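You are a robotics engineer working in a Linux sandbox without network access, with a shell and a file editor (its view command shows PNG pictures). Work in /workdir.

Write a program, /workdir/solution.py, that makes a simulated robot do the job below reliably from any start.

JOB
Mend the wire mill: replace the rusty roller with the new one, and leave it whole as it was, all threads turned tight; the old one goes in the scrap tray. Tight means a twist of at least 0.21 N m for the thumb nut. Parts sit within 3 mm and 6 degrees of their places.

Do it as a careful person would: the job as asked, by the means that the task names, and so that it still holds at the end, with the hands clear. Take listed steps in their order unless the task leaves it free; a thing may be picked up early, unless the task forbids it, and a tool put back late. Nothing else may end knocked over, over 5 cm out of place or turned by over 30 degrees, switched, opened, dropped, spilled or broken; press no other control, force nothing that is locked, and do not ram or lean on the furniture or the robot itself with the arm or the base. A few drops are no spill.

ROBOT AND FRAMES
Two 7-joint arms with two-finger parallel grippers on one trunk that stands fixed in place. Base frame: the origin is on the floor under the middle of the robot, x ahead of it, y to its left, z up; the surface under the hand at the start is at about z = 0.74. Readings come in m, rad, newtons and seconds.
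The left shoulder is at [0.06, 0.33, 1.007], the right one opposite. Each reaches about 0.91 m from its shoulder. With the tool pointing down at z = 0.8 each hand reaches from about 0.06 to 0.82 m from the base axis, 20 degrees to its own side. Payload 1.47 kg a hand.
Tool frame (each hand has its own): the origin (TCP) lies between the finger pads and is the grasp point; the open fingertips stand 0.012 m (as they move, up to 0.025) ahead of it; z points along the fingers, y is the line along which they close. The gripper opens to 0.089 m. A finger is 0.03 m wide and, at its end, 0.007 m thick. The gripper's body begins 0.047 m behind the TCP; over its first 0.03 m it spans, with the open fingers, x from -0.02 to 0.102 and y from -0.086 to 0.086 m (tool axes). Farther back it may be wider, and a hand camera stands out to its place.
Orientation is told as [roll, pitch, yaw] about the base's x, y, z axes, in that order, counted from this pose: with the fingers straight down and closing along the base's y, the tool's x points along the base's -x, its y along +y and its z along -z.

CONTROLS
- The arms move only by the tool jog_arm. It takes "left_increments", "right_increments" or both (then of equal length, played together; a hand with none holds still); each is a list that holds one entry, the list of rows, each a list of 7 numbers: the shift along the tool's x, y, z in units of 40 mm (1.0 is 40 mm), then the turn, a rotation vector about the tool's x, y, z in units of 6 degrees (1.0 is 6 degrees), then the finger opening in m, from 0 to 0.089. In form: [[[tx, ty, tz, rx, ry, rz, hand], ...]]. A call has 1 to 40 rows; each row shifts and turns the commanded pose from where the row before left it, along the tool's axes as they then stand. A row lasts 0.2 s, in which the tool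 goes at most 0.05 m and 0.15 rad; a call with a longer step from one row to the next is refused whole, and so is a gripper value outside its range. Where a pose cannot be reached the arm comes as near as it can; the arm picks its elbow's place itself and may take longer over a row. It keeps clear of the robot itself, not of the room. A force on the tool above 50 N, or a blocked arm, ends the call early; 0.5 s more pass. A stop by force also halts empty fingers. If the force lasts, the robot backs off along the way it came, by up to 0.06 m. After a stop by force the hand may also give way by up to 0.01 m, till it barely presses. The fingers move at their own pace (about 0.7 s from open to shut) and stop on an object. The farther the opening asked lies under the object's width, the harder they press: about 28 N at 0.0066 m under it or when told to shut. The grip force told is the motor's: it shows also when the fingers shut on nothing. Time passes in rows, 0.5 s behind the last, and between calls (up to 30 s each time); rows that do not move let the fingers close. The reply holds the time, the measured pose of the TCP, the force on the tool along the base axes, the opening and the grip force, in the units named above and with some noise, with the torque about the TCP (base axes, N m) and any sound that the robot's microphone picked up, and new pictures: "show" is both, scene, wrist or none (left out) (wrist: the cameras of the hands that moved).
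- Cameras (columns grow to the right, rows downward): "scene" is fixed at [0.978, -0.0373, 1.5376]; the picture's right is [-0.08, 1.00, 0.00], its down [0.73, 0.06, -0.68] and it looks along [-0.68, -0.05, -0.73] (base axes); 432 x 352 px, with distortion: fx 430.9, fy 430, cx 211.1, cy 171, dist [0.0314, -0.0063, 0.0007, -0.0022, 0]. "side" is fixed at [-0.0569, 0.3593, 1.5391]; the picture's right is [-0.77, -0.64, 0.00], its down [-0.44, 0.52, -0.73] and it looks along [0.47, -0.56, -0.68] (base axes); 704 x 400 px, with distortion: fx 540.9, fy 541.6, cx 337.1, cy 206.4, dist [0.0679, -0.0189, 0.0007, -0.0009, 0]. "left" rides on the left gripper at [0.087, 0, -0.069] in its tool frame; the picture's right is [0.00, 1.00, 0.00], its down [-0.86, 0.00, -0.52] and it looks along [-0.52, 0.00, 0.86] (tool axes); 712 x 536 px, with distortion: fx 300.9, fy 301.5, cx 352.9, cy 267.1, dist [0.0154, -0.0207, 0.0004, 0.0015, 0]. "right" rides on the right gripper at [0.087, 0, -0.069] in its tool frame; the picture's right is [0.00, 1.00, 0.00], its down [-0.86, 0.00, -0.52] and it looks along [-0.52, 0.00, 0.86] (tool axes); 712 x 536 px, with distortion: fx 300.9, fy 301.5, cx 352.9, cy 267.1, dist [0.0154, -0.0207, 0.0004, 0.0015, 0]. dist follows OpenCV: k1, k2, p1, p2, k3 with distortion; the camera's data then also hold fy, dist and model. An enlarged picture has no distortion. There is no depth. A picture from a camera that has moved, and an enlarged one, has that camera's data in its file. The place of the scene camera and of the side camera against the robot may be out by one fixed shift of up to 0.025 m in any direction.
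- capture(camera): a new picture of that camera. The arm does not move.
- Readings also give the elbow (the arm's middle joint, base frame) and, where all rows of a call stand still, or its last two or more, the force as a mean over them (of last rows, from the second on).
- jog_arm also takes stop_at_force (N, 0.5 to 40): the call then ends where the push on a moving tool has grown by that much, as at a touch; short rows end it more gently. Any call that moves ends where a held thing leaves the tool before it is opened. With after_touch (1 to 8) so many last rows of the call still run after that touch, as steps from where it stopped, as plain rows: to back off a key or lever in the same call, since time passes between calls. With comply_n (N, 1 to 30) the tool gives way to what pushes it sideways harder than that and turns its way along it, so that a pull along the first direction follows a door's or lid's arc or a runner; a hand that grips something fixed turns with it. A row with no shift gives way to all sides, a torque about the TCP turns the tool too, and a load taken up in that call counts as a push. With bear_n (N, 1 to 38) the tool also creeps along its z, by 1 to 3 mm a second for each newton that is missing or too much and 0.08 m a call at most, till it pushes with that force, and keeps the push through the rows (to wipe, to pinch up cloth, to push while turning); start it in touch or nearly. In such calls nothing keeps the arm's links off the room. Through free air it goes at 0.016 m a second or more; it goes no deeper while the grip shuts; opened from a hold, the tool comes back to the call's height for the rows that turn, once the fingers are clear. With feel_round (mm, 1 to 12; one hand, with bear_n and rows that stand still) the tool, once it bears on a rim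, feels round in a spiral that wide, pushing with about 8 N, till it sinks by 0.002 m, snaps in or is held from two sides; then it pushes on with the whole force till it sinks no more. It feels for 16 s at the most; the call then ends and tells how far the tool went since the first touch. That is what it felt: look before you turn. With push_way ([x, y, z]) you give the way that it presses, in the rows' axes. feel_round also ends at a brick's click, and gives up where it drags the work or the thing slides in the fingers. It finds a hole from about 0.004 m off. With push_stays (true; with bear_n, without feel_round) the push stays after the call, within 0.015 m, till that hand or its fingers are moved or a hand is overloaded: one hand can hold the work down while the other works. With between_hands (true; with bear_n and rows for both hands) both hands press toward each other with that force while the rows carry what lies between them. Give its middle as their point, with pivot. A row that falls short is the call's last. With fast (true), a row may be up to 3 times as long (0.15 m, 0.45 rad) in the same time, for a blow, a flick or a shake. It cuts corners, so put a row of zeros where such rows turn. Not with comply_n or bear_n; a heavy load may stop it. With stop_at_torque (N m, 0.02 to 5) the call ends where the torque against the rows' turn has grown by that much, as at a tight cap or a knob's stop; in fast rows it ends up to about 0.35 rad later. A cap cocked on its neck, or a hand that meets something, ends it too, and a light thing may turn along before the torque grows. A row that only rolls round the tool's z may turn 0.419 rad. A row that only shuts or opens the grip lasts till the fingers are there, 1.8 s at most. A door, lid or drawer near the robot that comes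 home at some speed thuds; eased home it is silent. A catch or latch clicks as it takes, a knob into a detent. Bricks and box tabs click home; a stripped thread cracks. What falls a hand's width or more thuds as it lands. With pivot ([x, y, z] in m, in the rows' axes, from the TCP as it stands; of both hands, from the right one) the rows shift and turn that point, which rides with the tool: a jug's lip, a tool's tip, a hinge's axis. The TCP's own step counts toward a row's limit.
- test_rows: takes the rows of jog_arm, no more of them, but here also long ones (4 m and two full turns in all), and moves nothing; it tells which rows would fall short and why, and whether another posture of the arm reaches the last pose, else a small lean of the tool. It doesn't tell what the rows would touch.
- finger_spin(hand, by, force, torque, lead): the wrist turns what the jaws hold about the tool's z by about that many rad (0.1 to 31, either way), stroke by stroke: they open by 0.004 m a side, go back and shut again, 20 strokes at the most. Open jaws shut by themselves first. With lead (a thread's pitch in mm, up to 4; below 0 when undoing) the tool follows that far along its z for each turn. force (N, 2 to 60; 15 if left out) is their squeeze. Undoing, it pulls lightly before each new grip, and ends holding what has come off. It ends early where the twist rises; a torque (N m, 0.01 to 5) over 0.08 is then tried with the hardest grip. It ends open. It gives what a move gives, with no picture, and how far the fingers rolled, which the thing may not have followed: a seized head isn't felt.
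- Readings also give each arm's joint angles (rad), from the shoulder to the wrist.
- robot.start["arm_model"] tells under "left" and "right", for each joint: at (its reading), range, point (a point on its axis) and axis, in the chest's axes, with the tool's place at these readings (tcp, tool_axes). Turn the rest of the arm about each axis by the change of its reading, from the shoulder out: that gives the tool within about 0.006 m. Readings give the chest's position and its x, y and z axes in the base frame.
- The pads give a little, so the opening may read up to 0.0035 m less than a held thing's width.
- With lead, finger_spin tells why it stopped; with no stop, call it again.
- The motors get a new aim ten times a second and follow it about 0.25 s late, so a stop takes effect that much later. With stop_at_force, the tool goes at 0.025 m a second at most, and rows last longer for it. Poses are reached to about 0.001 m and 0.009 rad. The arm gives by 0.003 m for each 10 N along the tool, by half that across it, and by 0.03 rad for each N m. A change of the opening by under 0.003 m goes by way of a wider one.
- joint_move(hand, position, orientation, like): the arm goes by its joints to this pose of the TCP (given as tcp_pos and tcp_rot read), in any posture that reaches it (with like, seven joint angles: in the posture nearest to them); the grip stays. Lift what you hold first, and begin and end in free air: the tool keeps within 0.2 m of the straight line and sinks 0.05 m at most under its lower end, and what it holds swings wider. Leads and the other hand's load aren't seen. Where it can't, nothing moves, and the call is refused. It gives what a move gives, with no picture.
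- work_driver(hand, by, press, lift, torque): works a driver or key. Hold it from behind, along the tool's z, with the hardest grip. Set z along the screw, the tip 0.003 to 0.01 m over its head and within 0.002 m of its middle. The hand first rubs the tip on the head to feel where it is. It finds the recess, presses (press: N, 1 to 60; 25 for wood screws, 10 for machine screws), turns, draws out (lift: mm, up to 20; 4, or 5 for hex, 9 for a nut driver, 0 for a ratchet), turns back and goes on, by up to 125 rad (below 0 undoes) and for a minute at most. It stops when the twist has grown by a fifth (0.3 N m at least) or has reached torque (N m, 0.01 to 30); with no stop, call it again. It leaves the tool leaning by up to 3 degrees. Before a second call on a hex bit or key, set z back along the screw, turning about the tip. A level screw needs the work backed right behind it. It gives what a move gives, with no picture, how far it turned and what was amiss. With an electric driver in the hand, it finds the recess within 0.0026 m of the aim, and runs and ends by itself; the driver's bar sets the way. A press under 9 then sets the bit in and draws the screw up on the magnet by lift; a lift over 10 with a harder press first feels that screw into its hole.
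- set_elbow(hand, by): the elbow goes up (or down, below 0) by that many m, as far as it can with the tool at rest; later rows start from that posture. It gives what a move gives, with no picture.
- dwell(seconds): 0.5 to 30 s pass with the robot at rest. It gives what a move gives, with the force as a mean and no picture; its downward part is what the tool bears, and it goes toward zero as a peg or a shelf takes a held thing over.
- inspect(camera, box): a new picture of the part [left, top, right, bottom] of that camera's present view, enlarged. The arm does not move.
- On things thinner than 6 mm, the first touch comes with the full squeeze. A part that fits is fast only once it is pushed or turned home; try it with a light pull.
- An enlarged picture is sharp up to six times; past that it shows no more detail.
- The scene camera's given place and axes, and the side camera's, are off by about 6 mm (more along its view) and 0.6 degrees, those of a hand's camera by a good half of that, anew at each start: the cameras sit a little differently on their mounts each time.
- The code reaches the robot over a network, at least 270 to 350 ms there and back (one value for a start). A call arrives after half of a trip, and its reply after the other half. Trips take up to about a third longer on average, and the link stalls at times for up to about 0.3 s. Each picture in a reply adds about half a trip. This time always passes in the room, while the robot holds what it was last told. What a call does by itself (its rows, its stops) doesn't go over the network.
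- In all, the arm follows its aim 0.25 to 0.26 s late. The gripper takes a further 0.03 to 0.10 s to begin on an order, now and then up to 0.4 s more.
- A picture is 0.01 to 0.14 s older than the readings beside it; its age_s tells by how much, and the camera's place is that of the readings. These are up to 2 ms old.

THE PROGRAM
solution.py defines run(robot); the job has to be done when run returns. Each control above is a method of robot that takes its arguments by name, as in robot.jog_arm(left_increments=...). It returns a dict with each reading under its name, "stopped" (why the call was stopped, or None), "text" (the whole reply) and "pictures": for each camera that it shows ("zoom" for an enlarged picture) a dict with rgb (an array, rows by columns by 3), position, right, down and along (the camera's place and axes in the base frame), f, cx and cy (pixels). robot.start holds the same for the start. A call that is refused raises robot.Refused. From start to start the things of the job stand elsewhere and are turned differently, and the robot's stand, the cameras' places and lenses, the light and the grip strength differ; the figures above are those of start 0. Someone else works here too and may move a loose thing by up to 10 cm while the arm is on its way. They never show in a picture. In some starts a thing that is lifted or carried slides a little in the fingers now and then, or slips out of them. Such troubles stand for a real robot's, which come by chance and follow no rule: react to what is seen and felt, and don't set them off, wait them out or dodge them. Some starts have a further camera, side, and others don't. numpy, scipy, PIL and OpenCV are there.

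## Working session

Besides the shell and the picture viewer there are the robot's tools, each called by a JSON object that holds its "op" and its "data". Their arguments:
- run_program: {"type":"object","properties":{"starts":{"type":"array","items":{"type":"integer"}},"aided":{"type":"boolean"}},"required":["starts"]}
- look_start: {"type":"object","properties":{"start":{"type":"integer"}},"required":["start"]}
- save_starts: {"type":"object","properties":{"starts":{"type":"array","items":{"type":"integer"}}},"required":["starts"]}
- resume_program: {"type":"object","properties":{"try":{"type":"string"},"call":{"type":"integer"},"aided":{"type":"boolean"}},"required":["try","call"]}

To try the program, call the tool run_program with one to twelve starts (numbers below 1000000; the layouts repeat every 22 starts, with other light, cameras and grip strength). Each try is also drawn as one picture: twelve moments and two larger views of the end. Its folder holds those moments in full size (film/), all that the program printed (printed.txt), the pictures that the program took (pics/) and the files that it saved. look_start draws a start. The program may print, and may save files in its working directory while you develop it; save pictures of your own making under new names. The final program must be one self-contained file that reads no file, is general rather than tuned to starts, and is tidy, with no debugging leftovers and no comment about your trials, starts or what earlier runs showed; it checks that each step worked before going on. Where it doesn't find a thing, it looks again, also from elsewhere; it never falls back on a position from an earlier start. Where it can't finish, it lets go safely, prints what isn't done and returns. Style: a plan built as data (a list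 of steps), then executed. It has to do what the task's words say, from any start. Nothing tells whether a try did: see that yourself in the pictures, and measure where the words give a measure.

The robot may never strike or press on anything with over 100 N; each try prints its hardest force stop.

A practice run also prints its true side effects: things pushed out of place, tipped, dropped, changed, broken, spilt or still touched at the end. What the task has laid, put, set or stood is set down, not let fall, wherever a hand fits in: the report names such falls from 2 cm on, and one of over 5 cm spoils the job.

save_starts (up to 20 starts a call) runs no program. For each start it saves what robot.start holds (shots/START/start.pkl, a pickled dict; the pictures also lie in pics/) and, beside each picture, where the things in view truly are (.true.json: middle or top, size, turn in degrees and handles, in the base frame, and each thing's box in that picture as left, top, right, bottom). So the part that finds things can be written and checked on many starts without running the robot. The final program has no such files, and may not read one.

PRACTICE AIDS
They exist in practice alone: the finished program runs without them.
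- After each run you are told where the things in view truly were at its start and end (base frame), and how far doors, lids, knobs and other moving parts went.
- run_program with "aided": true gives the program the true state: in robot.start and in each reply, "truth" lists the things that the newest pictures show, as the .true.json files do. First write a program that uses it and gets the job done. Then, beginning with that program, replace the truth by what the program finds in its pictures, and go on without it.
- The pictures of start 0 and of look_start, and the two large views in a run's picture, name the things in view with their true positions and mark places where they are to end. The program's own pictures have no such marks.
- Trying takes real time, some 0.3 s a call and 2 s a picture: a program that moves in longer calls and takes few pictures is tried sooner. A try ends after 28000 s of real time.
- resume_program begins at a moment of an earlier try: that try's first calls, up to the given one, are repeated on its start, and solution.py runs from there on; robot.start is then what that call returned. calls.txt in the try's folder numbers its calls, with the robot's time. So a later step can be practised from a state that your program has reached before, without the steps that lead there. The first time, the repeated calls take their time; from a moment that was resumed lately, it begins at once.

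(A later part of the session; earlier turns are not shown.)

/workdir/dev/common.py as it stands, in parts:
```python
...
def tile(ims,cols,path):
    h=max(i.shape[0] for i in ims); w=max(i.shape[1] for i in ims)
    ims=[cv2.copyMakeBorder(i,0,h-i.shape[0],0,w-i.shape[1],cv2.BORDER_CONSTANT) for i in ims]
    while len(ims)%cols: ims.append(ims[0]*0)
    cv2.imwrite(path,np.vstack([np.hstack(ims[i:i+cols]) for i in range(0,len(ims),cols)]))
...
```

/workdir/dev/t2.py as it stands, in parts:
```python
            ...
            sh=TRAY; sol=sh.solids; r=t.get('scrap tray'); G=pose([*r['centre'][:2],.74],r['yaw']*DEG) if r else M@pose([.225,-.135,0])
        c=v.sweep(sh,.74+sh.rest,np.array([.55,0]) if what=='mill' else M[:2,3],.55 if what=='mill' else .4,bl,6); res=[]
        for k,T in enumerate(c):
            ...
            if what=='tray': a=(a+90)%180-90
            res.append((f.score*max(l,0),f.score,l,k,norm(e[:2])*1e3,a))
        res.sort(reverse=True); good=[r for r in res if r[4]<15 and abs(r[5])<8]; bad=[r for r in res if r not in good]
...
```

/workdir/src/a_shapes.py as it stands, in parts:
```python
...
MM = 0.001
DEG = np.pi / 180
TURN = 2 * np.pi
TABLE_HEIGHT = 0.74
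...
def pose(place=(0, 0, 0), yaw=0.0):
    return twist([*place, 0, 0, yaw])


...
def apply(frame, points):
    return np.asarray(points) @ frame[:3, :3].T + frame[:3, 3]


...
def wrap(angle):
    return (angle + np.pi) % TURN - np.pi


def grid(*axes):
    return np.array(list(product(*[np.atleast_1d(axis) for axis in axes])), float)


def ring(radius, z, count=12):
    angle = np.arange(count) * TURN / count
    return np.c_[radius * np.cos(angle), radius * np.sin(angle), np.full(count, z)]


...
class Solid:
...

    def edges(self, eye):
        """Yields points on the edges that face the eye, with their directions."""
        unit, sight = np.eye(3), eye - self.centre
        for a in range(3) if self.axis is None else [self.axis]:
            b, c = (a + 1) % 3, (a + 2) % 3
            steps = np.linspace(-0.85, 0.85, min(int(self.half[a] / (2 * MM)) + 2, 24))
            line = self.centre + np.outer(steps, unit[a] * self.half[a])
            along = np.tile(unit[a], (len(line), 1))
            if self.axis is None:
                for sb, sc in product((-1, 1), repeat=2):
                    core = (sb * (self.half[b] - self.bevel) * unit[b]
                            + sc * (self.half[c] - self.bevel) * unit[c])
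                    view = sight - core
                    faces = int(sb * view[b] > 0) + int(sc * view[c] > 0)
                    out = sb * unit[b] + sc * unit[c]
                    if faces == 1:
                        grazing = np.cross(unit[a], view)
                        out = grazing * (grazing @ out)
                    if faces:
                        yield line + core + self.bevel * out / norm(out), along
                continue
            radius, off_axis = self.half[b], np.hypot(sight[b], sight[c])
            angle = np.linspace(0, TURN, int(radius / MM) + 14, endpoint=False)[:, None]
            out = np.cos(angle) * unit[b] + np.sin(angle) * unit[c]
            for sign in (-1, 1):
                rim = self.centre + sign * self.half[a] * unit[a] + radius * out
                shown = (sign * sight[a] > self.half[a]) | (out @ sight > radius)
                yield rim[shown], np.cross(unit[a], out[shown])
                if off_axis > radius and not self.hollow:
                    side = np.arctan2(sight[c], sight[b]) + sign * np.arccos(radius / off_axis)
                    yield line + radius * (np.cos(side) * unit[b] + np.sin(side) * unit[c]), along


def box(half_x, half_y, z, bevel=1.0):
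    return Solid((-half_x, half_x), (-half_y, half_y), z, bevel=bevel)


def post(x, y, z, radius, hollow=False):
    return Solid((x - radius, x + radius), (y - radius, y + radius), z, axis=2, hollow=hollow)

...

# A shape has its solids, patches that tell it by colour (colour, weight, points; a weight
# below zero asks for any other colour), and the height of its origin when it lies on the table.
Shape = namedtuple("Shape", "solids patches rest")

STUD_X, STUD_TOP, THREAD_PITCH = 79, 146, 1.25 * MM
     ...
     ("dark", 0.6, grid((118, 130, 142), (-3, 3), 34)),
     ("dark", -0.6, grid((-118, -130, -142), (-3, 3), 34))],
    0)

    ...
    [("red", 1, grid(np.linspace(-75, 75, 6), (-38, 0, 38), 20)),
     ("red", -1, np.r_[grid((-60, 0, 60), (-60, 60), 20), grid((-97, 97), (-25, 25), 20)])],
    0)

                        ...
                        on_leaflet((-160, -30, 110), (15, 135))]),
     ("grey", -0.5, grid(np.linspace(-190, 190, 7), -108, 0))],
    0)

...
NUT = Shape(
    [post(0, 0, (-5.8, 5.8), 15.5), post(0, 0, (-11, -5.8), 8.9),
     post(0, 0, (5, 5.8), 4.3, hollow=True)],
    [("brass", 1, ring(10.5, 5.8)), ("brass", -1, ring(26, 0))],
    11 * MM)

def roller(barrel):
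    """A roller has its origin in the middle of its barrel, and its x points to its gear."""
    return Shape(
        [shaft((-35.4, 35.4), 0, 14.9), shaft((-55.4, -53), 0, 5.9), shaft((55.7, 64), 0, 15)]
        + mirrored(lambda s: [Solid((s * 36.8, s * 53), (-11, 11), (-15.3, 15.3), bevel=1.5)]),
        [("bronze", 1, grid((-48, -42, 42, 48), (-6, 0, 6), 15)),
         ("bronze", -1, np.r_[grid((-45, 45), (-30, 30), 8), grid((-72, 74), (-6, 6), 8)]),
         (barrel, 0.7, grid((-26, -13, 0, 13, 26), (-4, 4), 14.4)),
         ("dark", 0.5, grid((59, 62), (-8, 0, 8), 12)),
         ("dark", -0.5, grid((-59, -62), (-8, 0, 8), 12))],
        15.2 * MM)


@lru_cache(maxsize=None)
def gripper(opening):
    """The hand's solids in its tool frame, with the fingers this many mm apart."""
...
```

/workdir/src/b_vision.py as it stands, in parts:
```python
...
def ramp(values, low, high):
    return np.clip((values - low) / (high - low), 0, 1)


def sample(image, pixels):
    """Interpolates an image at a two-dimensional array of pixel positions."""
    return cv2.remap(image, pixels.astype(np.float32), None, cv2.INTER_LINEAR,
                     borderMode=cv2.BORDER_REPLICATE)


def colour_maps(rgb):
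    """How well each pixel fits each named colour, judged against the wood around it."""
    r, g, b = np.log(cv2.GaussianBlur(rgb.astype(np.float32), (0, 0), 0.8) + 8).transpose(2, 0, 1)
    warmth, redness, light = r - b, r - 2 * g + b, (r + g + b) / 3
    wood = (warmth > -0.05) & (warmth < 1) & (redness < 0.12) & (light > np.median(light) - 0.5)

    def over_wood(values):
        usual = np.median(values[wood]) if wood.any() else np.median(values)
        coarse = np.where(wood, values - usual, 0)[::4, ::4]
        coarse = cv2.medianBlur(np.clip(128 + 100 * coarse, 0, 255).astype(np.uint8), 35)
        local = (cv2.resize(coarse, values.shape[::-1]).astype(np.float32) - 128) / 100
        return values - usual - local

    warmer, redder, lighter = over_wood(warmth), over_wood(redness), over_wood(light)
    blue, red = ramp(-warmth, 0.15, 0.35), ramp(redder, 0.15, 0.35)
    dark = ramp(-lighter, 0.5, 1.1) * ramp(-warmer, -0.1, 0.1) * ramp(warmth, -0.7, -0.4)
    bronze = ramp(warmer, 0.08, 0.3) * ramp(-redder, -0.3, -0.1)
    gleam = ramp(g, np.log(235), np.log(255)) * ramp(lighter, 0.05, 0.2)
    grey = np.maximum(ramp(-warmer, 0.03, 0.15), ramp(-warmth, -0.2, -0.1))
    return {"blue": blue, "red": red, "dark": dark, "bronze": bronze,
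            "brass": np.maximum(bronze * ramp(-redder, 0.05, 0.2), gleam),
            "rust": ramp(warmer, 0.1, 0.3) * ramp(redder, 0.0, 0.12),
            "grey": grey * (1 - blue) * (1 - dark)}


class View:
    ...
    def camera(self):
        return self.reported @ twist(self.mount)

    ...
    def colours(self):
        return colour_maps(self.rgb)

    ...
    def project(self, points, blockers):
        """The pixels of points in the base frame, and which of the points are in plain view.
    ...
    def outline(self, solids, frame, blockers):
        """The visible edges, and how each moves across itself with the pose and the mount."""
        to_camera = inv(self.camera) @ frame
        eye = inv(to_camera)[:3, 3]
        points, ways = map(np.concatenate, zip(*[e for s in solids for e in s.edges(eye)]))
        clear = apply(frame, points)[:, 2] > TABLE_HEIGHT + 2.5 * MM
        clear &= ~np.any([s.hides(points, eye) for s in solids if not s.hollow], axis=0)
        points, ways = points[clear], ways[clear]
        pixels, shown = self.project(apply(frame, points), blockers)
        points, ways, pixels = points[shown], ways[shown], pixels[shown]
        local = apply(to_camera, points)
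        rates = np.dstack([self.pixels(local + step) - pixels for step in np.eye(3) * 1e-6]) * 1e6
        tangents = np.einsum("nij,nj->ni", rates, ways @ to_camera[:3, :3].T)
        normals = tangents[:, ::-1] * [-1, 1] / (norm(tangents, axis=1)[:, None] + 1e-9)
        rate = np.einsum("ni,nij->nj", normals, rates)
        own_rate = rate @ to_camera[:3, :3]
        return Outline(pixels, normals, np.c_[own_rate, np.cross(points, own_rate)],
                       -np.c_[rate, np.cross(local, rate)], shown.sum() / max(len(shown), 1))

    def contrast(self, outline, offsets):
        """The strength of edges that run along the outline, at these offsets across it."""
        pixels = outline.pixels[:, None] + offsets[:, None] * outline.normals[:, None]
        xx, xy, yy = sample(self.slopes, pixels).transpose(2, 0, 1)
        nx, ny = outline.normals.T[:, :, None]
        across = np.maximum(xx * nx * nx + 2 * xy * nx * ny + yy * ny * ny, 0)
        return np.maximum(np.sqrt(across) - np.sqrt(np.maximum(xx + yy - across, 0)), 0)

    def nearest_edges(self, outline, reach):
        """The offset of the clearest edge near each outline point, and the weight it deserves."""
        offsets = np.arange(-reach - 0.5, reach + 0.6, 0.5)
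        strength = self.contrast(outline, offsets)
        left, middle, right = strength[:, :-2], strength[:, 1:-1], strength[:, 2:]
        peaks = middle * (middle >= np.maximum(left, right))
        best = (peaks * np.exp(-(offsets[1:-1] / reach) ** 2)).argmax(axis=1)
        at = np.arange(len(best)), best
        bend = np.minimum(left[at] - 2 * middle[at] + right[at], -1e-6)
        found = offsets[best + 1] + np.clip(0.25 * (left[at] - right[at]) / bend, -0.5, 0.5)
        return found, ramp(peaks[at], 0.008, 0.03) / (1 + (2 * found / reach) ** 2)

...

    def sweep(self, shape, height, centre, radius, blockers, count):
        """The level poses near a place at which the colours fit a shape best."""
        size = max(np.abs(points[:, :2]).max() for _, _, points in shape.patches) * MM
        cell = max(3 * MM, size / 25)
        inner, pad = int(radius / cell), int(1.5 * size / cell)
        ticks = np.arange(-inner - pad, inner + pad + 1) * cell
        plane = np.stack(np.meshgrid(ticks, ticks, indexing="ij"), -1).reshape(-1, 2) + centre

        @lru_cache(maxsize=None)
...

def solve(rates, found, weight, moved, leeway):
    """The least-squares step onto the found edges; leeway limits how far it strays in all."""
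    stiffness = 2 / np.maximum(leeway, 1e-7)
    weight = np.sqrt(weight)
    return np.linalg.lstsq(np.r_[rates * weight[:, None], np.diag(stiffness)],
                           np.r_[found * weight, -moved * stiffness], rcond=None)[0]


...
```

View /workdir/v/a.png

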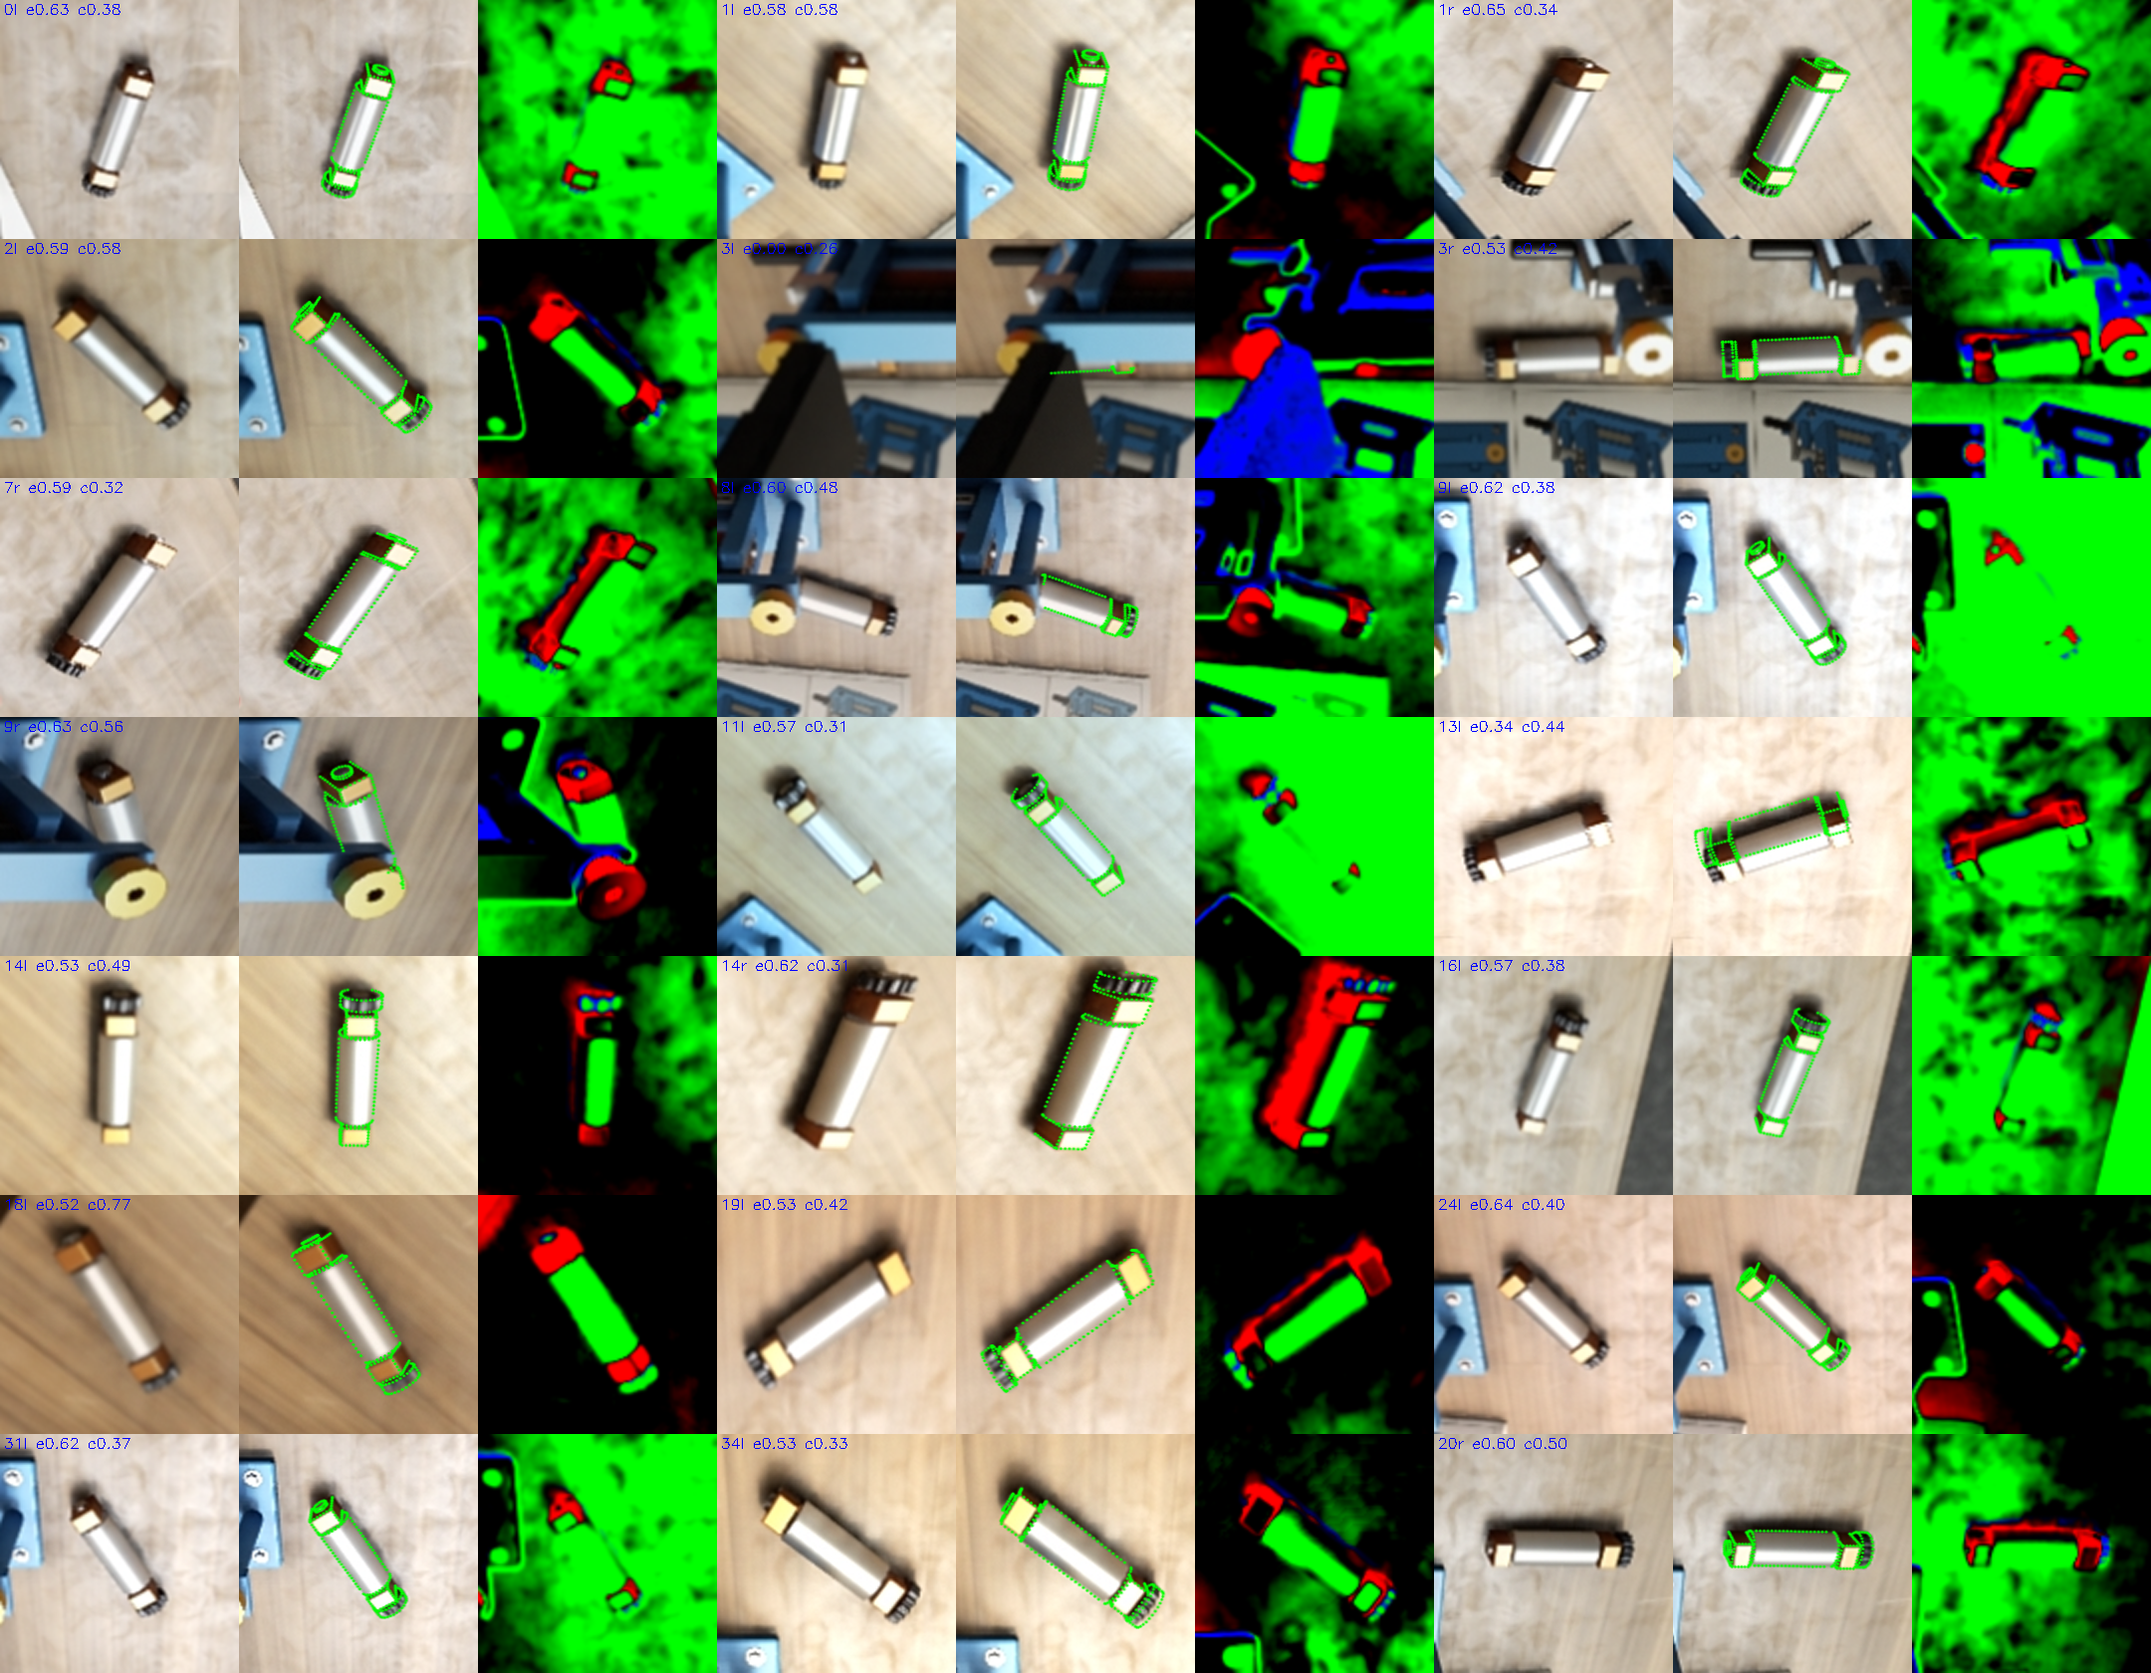

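```bash
cd /workdir/src; python3 - <<'E'
s=open('a_shapes.py').read()
s=s.replace('''# A shape has its solids, patches that tell it by colour (colour, weight, points; a weight
# below zero asks for any other colour), and the height of its origin when it lies on the table.
Shape = namedtuple("Shape", "solids patches rest")
''','''# A shape has solids; patches that tell it by colour (colour, weight, points; a weight below zero
# asks for any other colour); the height of its origin when it lies on the table; and, where
# glare can bleach its colours, lines that tell it by its edges (direction, weight, points).
Shape = namedtuple("Shape", "solids patches rest lines", defaults=(0, ()))
''')
s=s.replace('''grid((-118, -130, -142), (-3, 3), 34))],
    0)''','''grid((-118, -130, -142), (-3, 3), 34))])''').replace('''(-25, 25), 20)])],
    0)''','''(-25, 25), 20)])])''').replace('''-108, 0))],
    0)''','''-108, 0))])''')
s=s.replace('''    [("brass", 1, ring(10.5, 5.8)), ("brass", -1, ring(26, 0))],
    11 * MM)''','''    [("brass", 1, ring(10.5, 5.8)), ("brass", -1, ring(26, 5.8))],
    11 * MM,
    [(90 + 30 * k, 0.25, point[None]) for k, point in enumerate(ring(15.5, 5.8))])''')
old=s[s.index('        [("bronze", 1, grid((-48'):s.index('@lru_cache(maxsize=None)\ndef gripper')]
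new='''        [(barrel, 1, grid((-26, -13, 0, 13, 26), (-4, 4), 15)),
         ("brass", 0.6, grid((-48, -42, 42, 48), (-6, 0, 6), 15)),
         ("brass", -0.6, np.r_[grid((-45, 45), (-33, 33), 8), grid((-74, 76), (-6, 6), 8)]),
         ("dark", 0.4, grid((59, 62), (-8, 0, 8), 15)),
         ("dark", -0.4, grid((-59, -62), (-8, 0, 8), 15))],
        15.2 * MM,
        [(90, 2, grid((-53, -37, 37, 53), (-6, 0, 6), 15)),
         (0, 1, grid((-48, -42, 42, 48), (-11, 11), 15)),
         (0, 1, grid((-26, -13, 0, 13, 26), (-15.5, 15.5), 0)),
         (90, 0.5, grid(64, (-9, 0, 9), 8)),
         (90, -1, grid((-20, -10, 0, 10, 20), (-6, 6), 15))])


'''
s=s.replace(old,new)
# faster edges
old=s[s.index('    def edges(self, eye):'):s.index('def box(')]
new='''    def edges(self, eye):
        """Points on the edges that face the eye, and the directions of these edges."""
        found = []
        for a in range(3) if self.axis is None else [self.axis]:
            order = [a, (a + 1) % 3, (a + 2) % 3]
            half, sight = self.half[order], (eye - self.centre)[order]
            steps = np.linspace(-0.85, 0.85, min(int(half[0] / (2 * MM)) + 2, 24)) * half[0]
            rows = [np.c_[steps, np.tile([*corner, 1, 0, 0], (len(steps), 1))]
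                    for corner in self.corners(half[1:], sight[1:])]
            if self.axis is not None:
                y, z, zero = ring(1, 0, int(half[1] / MM) + 14).T
                for end in (-half[0], half[0]):
                    shown = (sight[0] / end > 1) | (y * sight[1] + z * sight[2] > half[1])
                    rows.append(np.c_[zero + end, y * half[1], z * half[1], zero, -z, y][shown])
            found += [row.reshape(-1, 2, 3)[:, :, np.argsort(order)] for row in rows]
        found = np.concatenate(found) if found else np.zeros((0, 2, 3))
        return found[:, 0] + self.centre, found[:, 1]

    def corners(self, half, sight):
        """Where the edges along one axis cross the section across it, as seen from a point."""
        if self.axis is not None:
            if norm(sight) <= half[0] or self.hollow:
                return []
            middle, wide = np.arctan2(sight[1], sight[0]), np.arccos(half[0] / norm(sight))
            return [half * (np.cos(a), np.sin(a)) for a in (middle - wide, middle + wide)]
        found = []
        for out in np.array([(-1, -1), (-1, 1), (1, -1), (1, 1)]):
            core = out * (half - self.bevel)
            view = sight - core
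            faces = np.count_nonzero(out * view > 0)
            if faces == 1:
                grazing = view[::-1] * (-1, 1)
                out = grazing * (grazing @ out)
            if faces:
                found.append(core + self.bevel * out / np.hypot(*out))
        return found


'''
s=s.replace(old,new); open('a_shapes.py','w').write(s)

s=open('b_vision.py').read()
s=s.replace('''    bronze = ramp(warmer, 0.08, 0.3) * ramp(-redder, -0.3, -0.1)
    gleam = ramp(g, np.log(235), np.log(255)) * ramp(lighter, 0.05, 0.2)
''','''    brass = ramp(warmer, 0.08, 0.3) * ramp(-redder, -0.1, 0.05)
    gleam = ramp(r, np.log(240), np.log(258)) * ramp(lighter, 0.03, 0.15)
''').replace('''"dark": dark, "bronze": bronze,
            "brass": np.maximum(bronze * ramp(-redder, 0.05, 0.2), gleam),''','''"dark": dark, "brass": np.maximum(brass, gleam),''')
s=s.replace("zip(*[e for s in solids for e in s.edges(eye)])","zip(*[solid.edges(eye) for solid in solids])")
old=s[s.index('        xx, xy, yy = sample(self.slopes'):s.index('    def nearest_edges')]
s=s.replace(old,'''        return edge_strength(sample(self.slopes, pixels), outline.normals[:, None])

''')
s=s.replace('''def colour_maps''','''def edge_strength(slopes, normals):
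    """By how much a picture changes more across lines with these normals than along them."""
    xx, xy, yy = np.moveaxis(slopes, -1, 0)
    nx, ny = np.moveaxis(normals, -1, 0)
    across = np.maximum(xx * nx * nx + 2 * xy * nx * ny + yy * ny * ny, 0)
    return np.maximum(np.sqrt(across) - np.sqrt(np.maximum(xx + yy - across, 0)), 0)


def normals_of(tangents):
    return tangents[..., ::-1] * [-1, 1] / (norm(tangents, axis=-1, keepdims=True) + 1e-9)


def colour_maps''')
s=s.replace('''        tangents = np.einsum("nij,nj->ni", rates, ways @ to_camera[:3, :3].T)
        normals = tangents[:, ::-1] * [-1, 1] / (norm(tangents, axis=1)[:, None] + 1e-9)
''','''        normals = normals_of(np.einsum("nij,nj->ni", rates, ways @ to_camera[:3, :3].T))
''')
old=s[s.index('    def sweep('):s.index('def solve(')]
new='''    def sweep(self, shape, centre, radius, blockers, count):
        """The poses on the table, near a place, where a shape's patches and lines fit best."""
        height = TABLE_HEIGHT + shape.rest
        size = max(np.abs(points[:, :2]).max() for _, _, points in shape.patches) * MM
        cell = max(2.5 * MM, size / 30)
        pad = int(1.5 * size / cell)
        width = 2 * int(radius / cell) + 1
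        ticks = (np.arange(width + 2 * pad) - width // 2 - pad) * cell
        plane = np.stack(np.meshgrid(ticks, ticks, indexing="ij"), -1).reshape(-1, 2) + centre
        blur = max(1.0, 0.5 * cell * self.focal[0] / (self.camera[2, 3] - height))
        slopes = cv2.GaussianBlur(self.slopes, (0, 0), blur)

        @lru_cache(maxsize=None)
        def seen_at(level):
            points = np.c_[plane, np.full(len(plane), height + level * MM)]
            pixels, shown = self.project(points, blockers)
            return pixels.reshape(len(ticks), -1, 2), shown.reshape(len(ticks), -1)

        @lru_cache(maxsize=None)
        def layer(cue, level):
            pixels, shown = seen_at(level)
            if cue in self.colours:
                values = sample(self.colours[cue], pixels)
            else:
                along_x, along_y = np.gradient(pixels, axis=(0, 1))
                normals = normals_of(np.cos(cue * DEG) * along_x + np.sin(cue * DEG) * along_y)
                values = ramp(edge_strength(sample(slopes, pixels), normals), 0.003, 0.03)
            return cv2.GaussianBlur((values * shown).astype(np.float32), (0, 0), 0.6)

        yaws = np.arange(0, 360, 5)
        scores = np.zeros((len(yaws), width, width), np.float32)
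        for score, yaw in zip(scores, yaws):
            lines = [(15 * round((way + yaw) / 15) % 180, *rest) for way, *rest in shape.lines]
            for cue, weight, points in shape.patches + lines:
                cells = np.rint(apply(pose(yaw=yaw * DEG), points)[:, :2] * MM / cell).astype(int)
                for (i, j), z in zip(cells + pad, points[:, 2]):
                    score += weight / len(points) * layer(cue, round(z))[i:i + width, j:j + width]
        poses = []
        for _ in range(count):
            k, i, j = np.unravel_index(scores.argmax(), scores.shape)
            poses.append(pose((*(centre + ticks[[i + pad, j + pad]]), height), yaws[k] * DEG))
            alike = np.abs(wrap((yaws - yaws[k]) * DEG)) < (25 * DEG if shape is not NUT else TURN)
            scores[alike, max(i - 5, 0):i + 6, max(j - 5, 0):j + 6] = -9
        return poses


'''
s=s.replace(old,new); open('b_vision.py','w').write(s)
E
cd ../dev; sed -i 's/v.sweep(sh,.74+sh.rest,/v.sweep(sh,/; s/res.append((f.score\*max(l,0),/res.append((f.score+.25*l,/' t2.py
export OMP_NUM_THREADS=1 OPENBLAS_NUM_THREADS=1; (python3 t2.py roller "range(0,21)" > ../v/o1.txt & python3 t2.py roller "range(21,42)" > ../v/o2.txt; wait); cat ../v/o1.txt ../v/o2.txt
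```

```text
 0  | OK  0.85(e0.65 c0.80) #0 d  8 a  -1 / 0.61(e0.44 c0.67) #1 d  7 a 174 | OK  0.73(e0.54 c0.75) #0 d  2 a  -3 / 0.64(e0.45 c0.77) #1 d  2 a 179 8.8
 1  | OK  0.76(e0.57 c0.75) #0 d  5 a   1 / 0.56(e0.38 c0.71) #1 d  5 a 177 | OK  0.86(e0.65 c0.82) #0 d  3 a   0 / 0.71(e0.53 c0.70) #1 d  4 a-180 8.0
 2  | OK  0.76(e0.58 c0.72) #0 d  3 a  -0 / 0.55(e0.38 c0.68) #1 d  5 a 179 | OK  0.88(e0.69 c0.76) #0 d  6 a  -0 / 0.74(e0.55 c0.74) #1 d  7 a 180 6.0
 3  | BAD                                   / 0.56(e0.42 c0.58) #4 d291 a  -8 | OK  0.69(e0.54 c0.63) #0 d  4 a  -0 / 0.68(e0.53 c0.60) #1 d  4 a 179 7.0
 4  | OK  0.88(e0.66 c0.90) #0 d  4 a   0 / 0.74(e0.58 c0.65) #1 d  3 a-180 | OK  0.82(e0.62 c0.81) #0 d  8 a   1 / 0.66(e0.47 c0.74) #1 d  8 a-179 5.1
 5  | OK  0.77(e0.59 c0.75) #0 d  4 a  -3 / 0.68(e0.50 c0.69) #1 d  5 a-178 | OK  0.88(e0.71 c0.70) #0 d  1 a   0 / 0.78(e0.61 c0.69) #1 d  1 a 180 8.7
 6  | OK  0.91(e0.68 c0.92) #0 d  2 a  -1 / 0.76(e0.60 c0.64) #1 d  2 a 179 | OK  0.80(e0.60 c0.82) #0 d  0 a  -1 / 0.67(e0.48 c0.77) #1 d  0 a 180 7.0
 7  | OK  0.76(e0.56 c0.79) #0 d  1 a   1 / 0.50(e0.40 c0.43) #2 d517 a -60 | OK  0.76(e0.56 c0.81) #0 d  7 a   1 / 0.69(e0.51 c0.73) #1 d  8 a-180 6.2
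 8  | BAD                                   / 0.47(e0.36 c0.44) #0 d292 a  -3 | BAD                                   / 0.49(e0.43 c0.25) #0 d279 a  19 7.6
 9  | OK  0.80(e0.62 c0.70) #0 d  0 a   0 / 0.70(e0.54 c0.65) #1 d  2 a-179 | BAD                                   / 0.46(e0.30 c0.63) #1 d387 a 105 9.4
10  | OK  0.82(e0.65 c0.68) #0 d  2 a  -1 / 0.68(e0.52 c0.61) #1 d  2 a 180 | BAD                                   / 0.46(e0.38 c0.34) #4 d330 a  33 8.1
11  | OK  0.68(e0.55 c0.52) #0 d  3 a   0 / 0.55(e0.44 c0.43) #1 d  3 a 179 | OK  0.79(e0.60 c0.76) #0 d  3 a   1 / 0.57(e0.45 c0.45) #3 d 16 a   1 6.6
12  | OK  0.82(e0.61 c0.84) #0 d  4 a   0 / 0.58(e0.41 c0.69) #1 d  9 a-175 | OK  0.77(e0.58 c0.76) #1 d  3 a   0 / 0.68(e0.48 c0.80) #0 d  3 a-180 5.5
13  | OK  0.78(e0.61 c0.67) #0 d  9 a  -0 / 0.43(e0.35 c0.32) #3 d 13 a-167 | OK  0.92(e0.69 c0.92) #0 d  6 a  -0 / 0.71(e0.55 c0.66) #1 d  6 a 180 5.5
14  | OK  0.73(e0.53 c0.80) #0 d  2 a  -1 / 0.48(e0.38 c0.42) #1 d  7 a-176 | OK  0.83(e0.62 c0.84) #0 d  7 a  -1 / 0.67(e0.50 c0.68) #1 d  7 a 179 7.6
15  | OK  0.76(e0.57 c0.78) #0 d  6 a  -0 / 0.64(e0.45 c0.75) #1 d  6 a-178 | OK  0.77(e0.58 c0.74) #0 d  2 a   0 / 0.66(e0.50 c0.65) #1 d  2 a 179 7.1
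16  | OK  0.63(e0.44 c0.76) #0 d  9 a  -2 / 0.52(e0.40 c0.51) #1 d 10 a 178 | OK  0.76(e0.55 c0.86) #4 d  3 a  -0 / 0.57(e0.38 c0.75) #0 d 10 a -14 5.5
17  | OK  0.73(e0.52 c0.83) #0 d  4 a   1 / 0.66(e0.47 c0.76) #1 d  4 a 180 | OK  0.81(e0.61 c0.79) #0 d  5 a   1 / 0.64(e0.46 c0.71) #1 d  5 a 179 7.6
18  | OK  0.71(e0.52 c0.79) #1 d  3 a  -1 / 0.65(e0.45 c0.81) #0 d  4 a 180 | OK  0.75(e0.62 c0.53) #0 d  3 a  -0 / 0.67(e0.54 c0.51) #1 d  3 a-180 10.3
19  | OK  0.74(e0.54 c0.78) #0 d  2 a  -0 / 0.66(e0.47 c0.77) #1 d  3 a 180 | BAD                                   / 0.49(e0.33 c0.65) #0 d532 a  44 8.1
20  | OK  0.85(e0.63 c0.87) #0 d  5 a  -0 / 0.64(e0.48 c0.65) #1 d  5 a 180 | OK  0.79(e0.59 c0.81) #0 d  6 a  -0 / 0.66(e0.49 c0.68) #1 d  6 a-179 7.5
21  | OK  0.83(e0.60 c0.92) #0 d  1 a  -0 / 0.59(e0.40 c0.78) #2 d  8 a  -9 | OK  0.75(e0.59 c0.66) #0 d  3 a   0 / 0.68(e0.52 c0.63) #1 d  3 a 180 9.7
22  | OK  0.83(e0.64 c0.76) #0 d  1 a   0 / 0.59(e0.43 c0.62) #1 d  6 a 178 | OK  0.67(e0.47 c0.80) #0 d  2 a  -0 / 0.63(e0.43 c0.79) #1 d  3 a 178 7.1
23  | OK  0.64(e0.45 c0.76) #0 d  5 a   7 / 0.56(e0.38 c0.71) #1 d  5 a-173 | OK  0.75(e0.58 c0.69) #0 d  9 a  -0 / 0.69(e0.53 c0.64) #1 d  8 a 180 6.0
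24  | OK  0.82(e0.64 c0.73) #0 d  2 a   1 / 0.76(e0.57 c0.74) #1 d  3 a-180 | OK  0.82(e0.64 c0.75) #0 d  4 a  -0 / 0.74(e0.56 c0.74) #1 d  5 a 179 5.6
25  | OK  0.95(e0.72 c0.92) #0 d  1 a  -0 / 0.81(e0.64 c0.69) #1 d  1 a-180 | OK  0.76(e0.56 c0.78) #0 d  3 a  -1 / 0.72(e0.52 c0.78) #1 d  3 a 179 5.7
26  | OK  0.87(e0.65 c0.88) #0 d  3 a   1 / 0.72(e0.56 c0.63) #1 d  3 a-179 | OK  0.79(e0.62 c0.70) #0 d  3 a  -0 / 0.62(e0.45 c0.68) #1 d  2 a 180 9.2
27  | OK  0.64(e0.47 c0.70) #0 d  5 a  -4 / 0.63(e0.45 c0.71) #1 d  6 a-176 | OK  0.84(e0.68 c0.65) #0 d  1 a  -0 / 0.73(e0.57 c0.66) #1 d  1 a 179 8.3
28  | OK  0.84(e0.63 c0.85) #0 d  6 a  -0 / 0.73(e0.55 c0.71) #1 d  6 a 180 | OK  0.76(e0.60 c0.65) #0 d  8 a  -1 / 0.65(e0.50 c0.59) #1 d  9 a 180 5.9
29  | OK  0.78(e0.60 c0.69) #0 d  5 a   0 / 0.53(e0.41 c0.50) #1 d  4 a 175 | OK  0.74(e0.54 c0.78) #0 d  9 a   1 / 0.65(e0.47 c0.71) #1 d  8 a-180 7.3
30  | BAD                                   / 0.44(e0.34 c0.43) #0 d270 a  -2 | BAD                                   / 0.47(e0.30 c0.66) #4 d285 a  67 9.7
31  | OK  0.82(e0.62 c0.79) #0 d  4 a   0 / 0.73(e0.55 c0.74) #1 d  4 a-180 | BAD                                   / 0.56(e0.39 c0.71) #3 d385 a  83 8.4
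32  | OK  0.85(e0.70 c0.62) #0 d  5 a  -1 / 0.68(e0.56 c0.51) #1 d  6 a 180 | BAD                                   / 0.47(e0.31 c0.62) #5 d246 a -58 6.5
33  | OK  0.68(e0.47 c0.86) #0 d  4 a   0 / 0.60(e0.41 c0.73) #1 d  4 a-179 | OK  0.76(e0.63 c0.54) #0 d 13 a   1 / 0.58(e0.47 c0.43) #1 d 16 a-179 5.9
34  | OK  0.71(e0.53 c0.74) #0 d  1 a  -0 / 0.71(e0.53 c0.73) #1 d  1 a 179 | OK  0.80(e0.61 c0.74) #1 d  5 a   0 / 0.70(e0.51 c0.76) #0 d  4 a 179 5.1
35  | OK  0.79(e0.59 c0.81) #0 d  4 a   0 / 0.51(e0.41 c0.40) #3 d 15 a  12 | OK  0.77(e0.56 c0.85) #0 d  3 a  -0 / 0.62(e0.46 c0.66) #1 d  3 a 179 8.8
36  | OK  0.80(e0.59 c0.83) #0 d  2 a  -0 / 0.52(e0.33 c0.76) #2 d322 a-148 | OK  0.83(e0.62 c0.85) #0 d  4 a  -1 / 0.68(e0.51 c0.70) #1 d  3 a 179 6.8
37  | OK  0.80(e0.59 c0.84) #0 d  2 a  -0 / 0.66(e0.47 c0.73) #1 d  2 a-179 | OK  0.83(e0.61 c0.86) #0 d  7 a   0 / 0.68(e0.52 c0.62) #1 d  7 a 180 6.0
38  | OK  0.68(e0.49 c0.75) #0 d  3 a   0 / 0.53(e0.41 c0.50) #1 d  5 a-178 | OK  0.75(e0.54 c0.82) #2 d  8 a  -0 / 0.65(e0.45 c0.76) #1 d  8 a 179 7.1
39  | OK  0.86(e0.66 c0.79) #0 d  3 a   1 / 0.68(e0.52 c0.67) #1 d  3 a 180 | OK  0.72(e0.59 c0.53) #0 d  3 a   0 / 0.62(e0.51 c0.43) #2 d361 a 113 10.7
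40  | OK  0.70(e0.50 c0.79) #1 d  5 a  -0 / 0.64(e0.44 c0.79) #0 d  4 a 180 | OK  0.76(e0.59 c0.67) #0 d  4 a   1 / 0.68(e0.52 c0.64) #1 d  4 a-179 8.3
41  | OK  0.78(e0.56 c0.87) #0 d  3 a  -1 / 0.65(e0.47 c0.73) #1 d  3 a 180 | BAD                                   / 0.44(e0.27 c0.65) #1 d528 a  45 5.2
```

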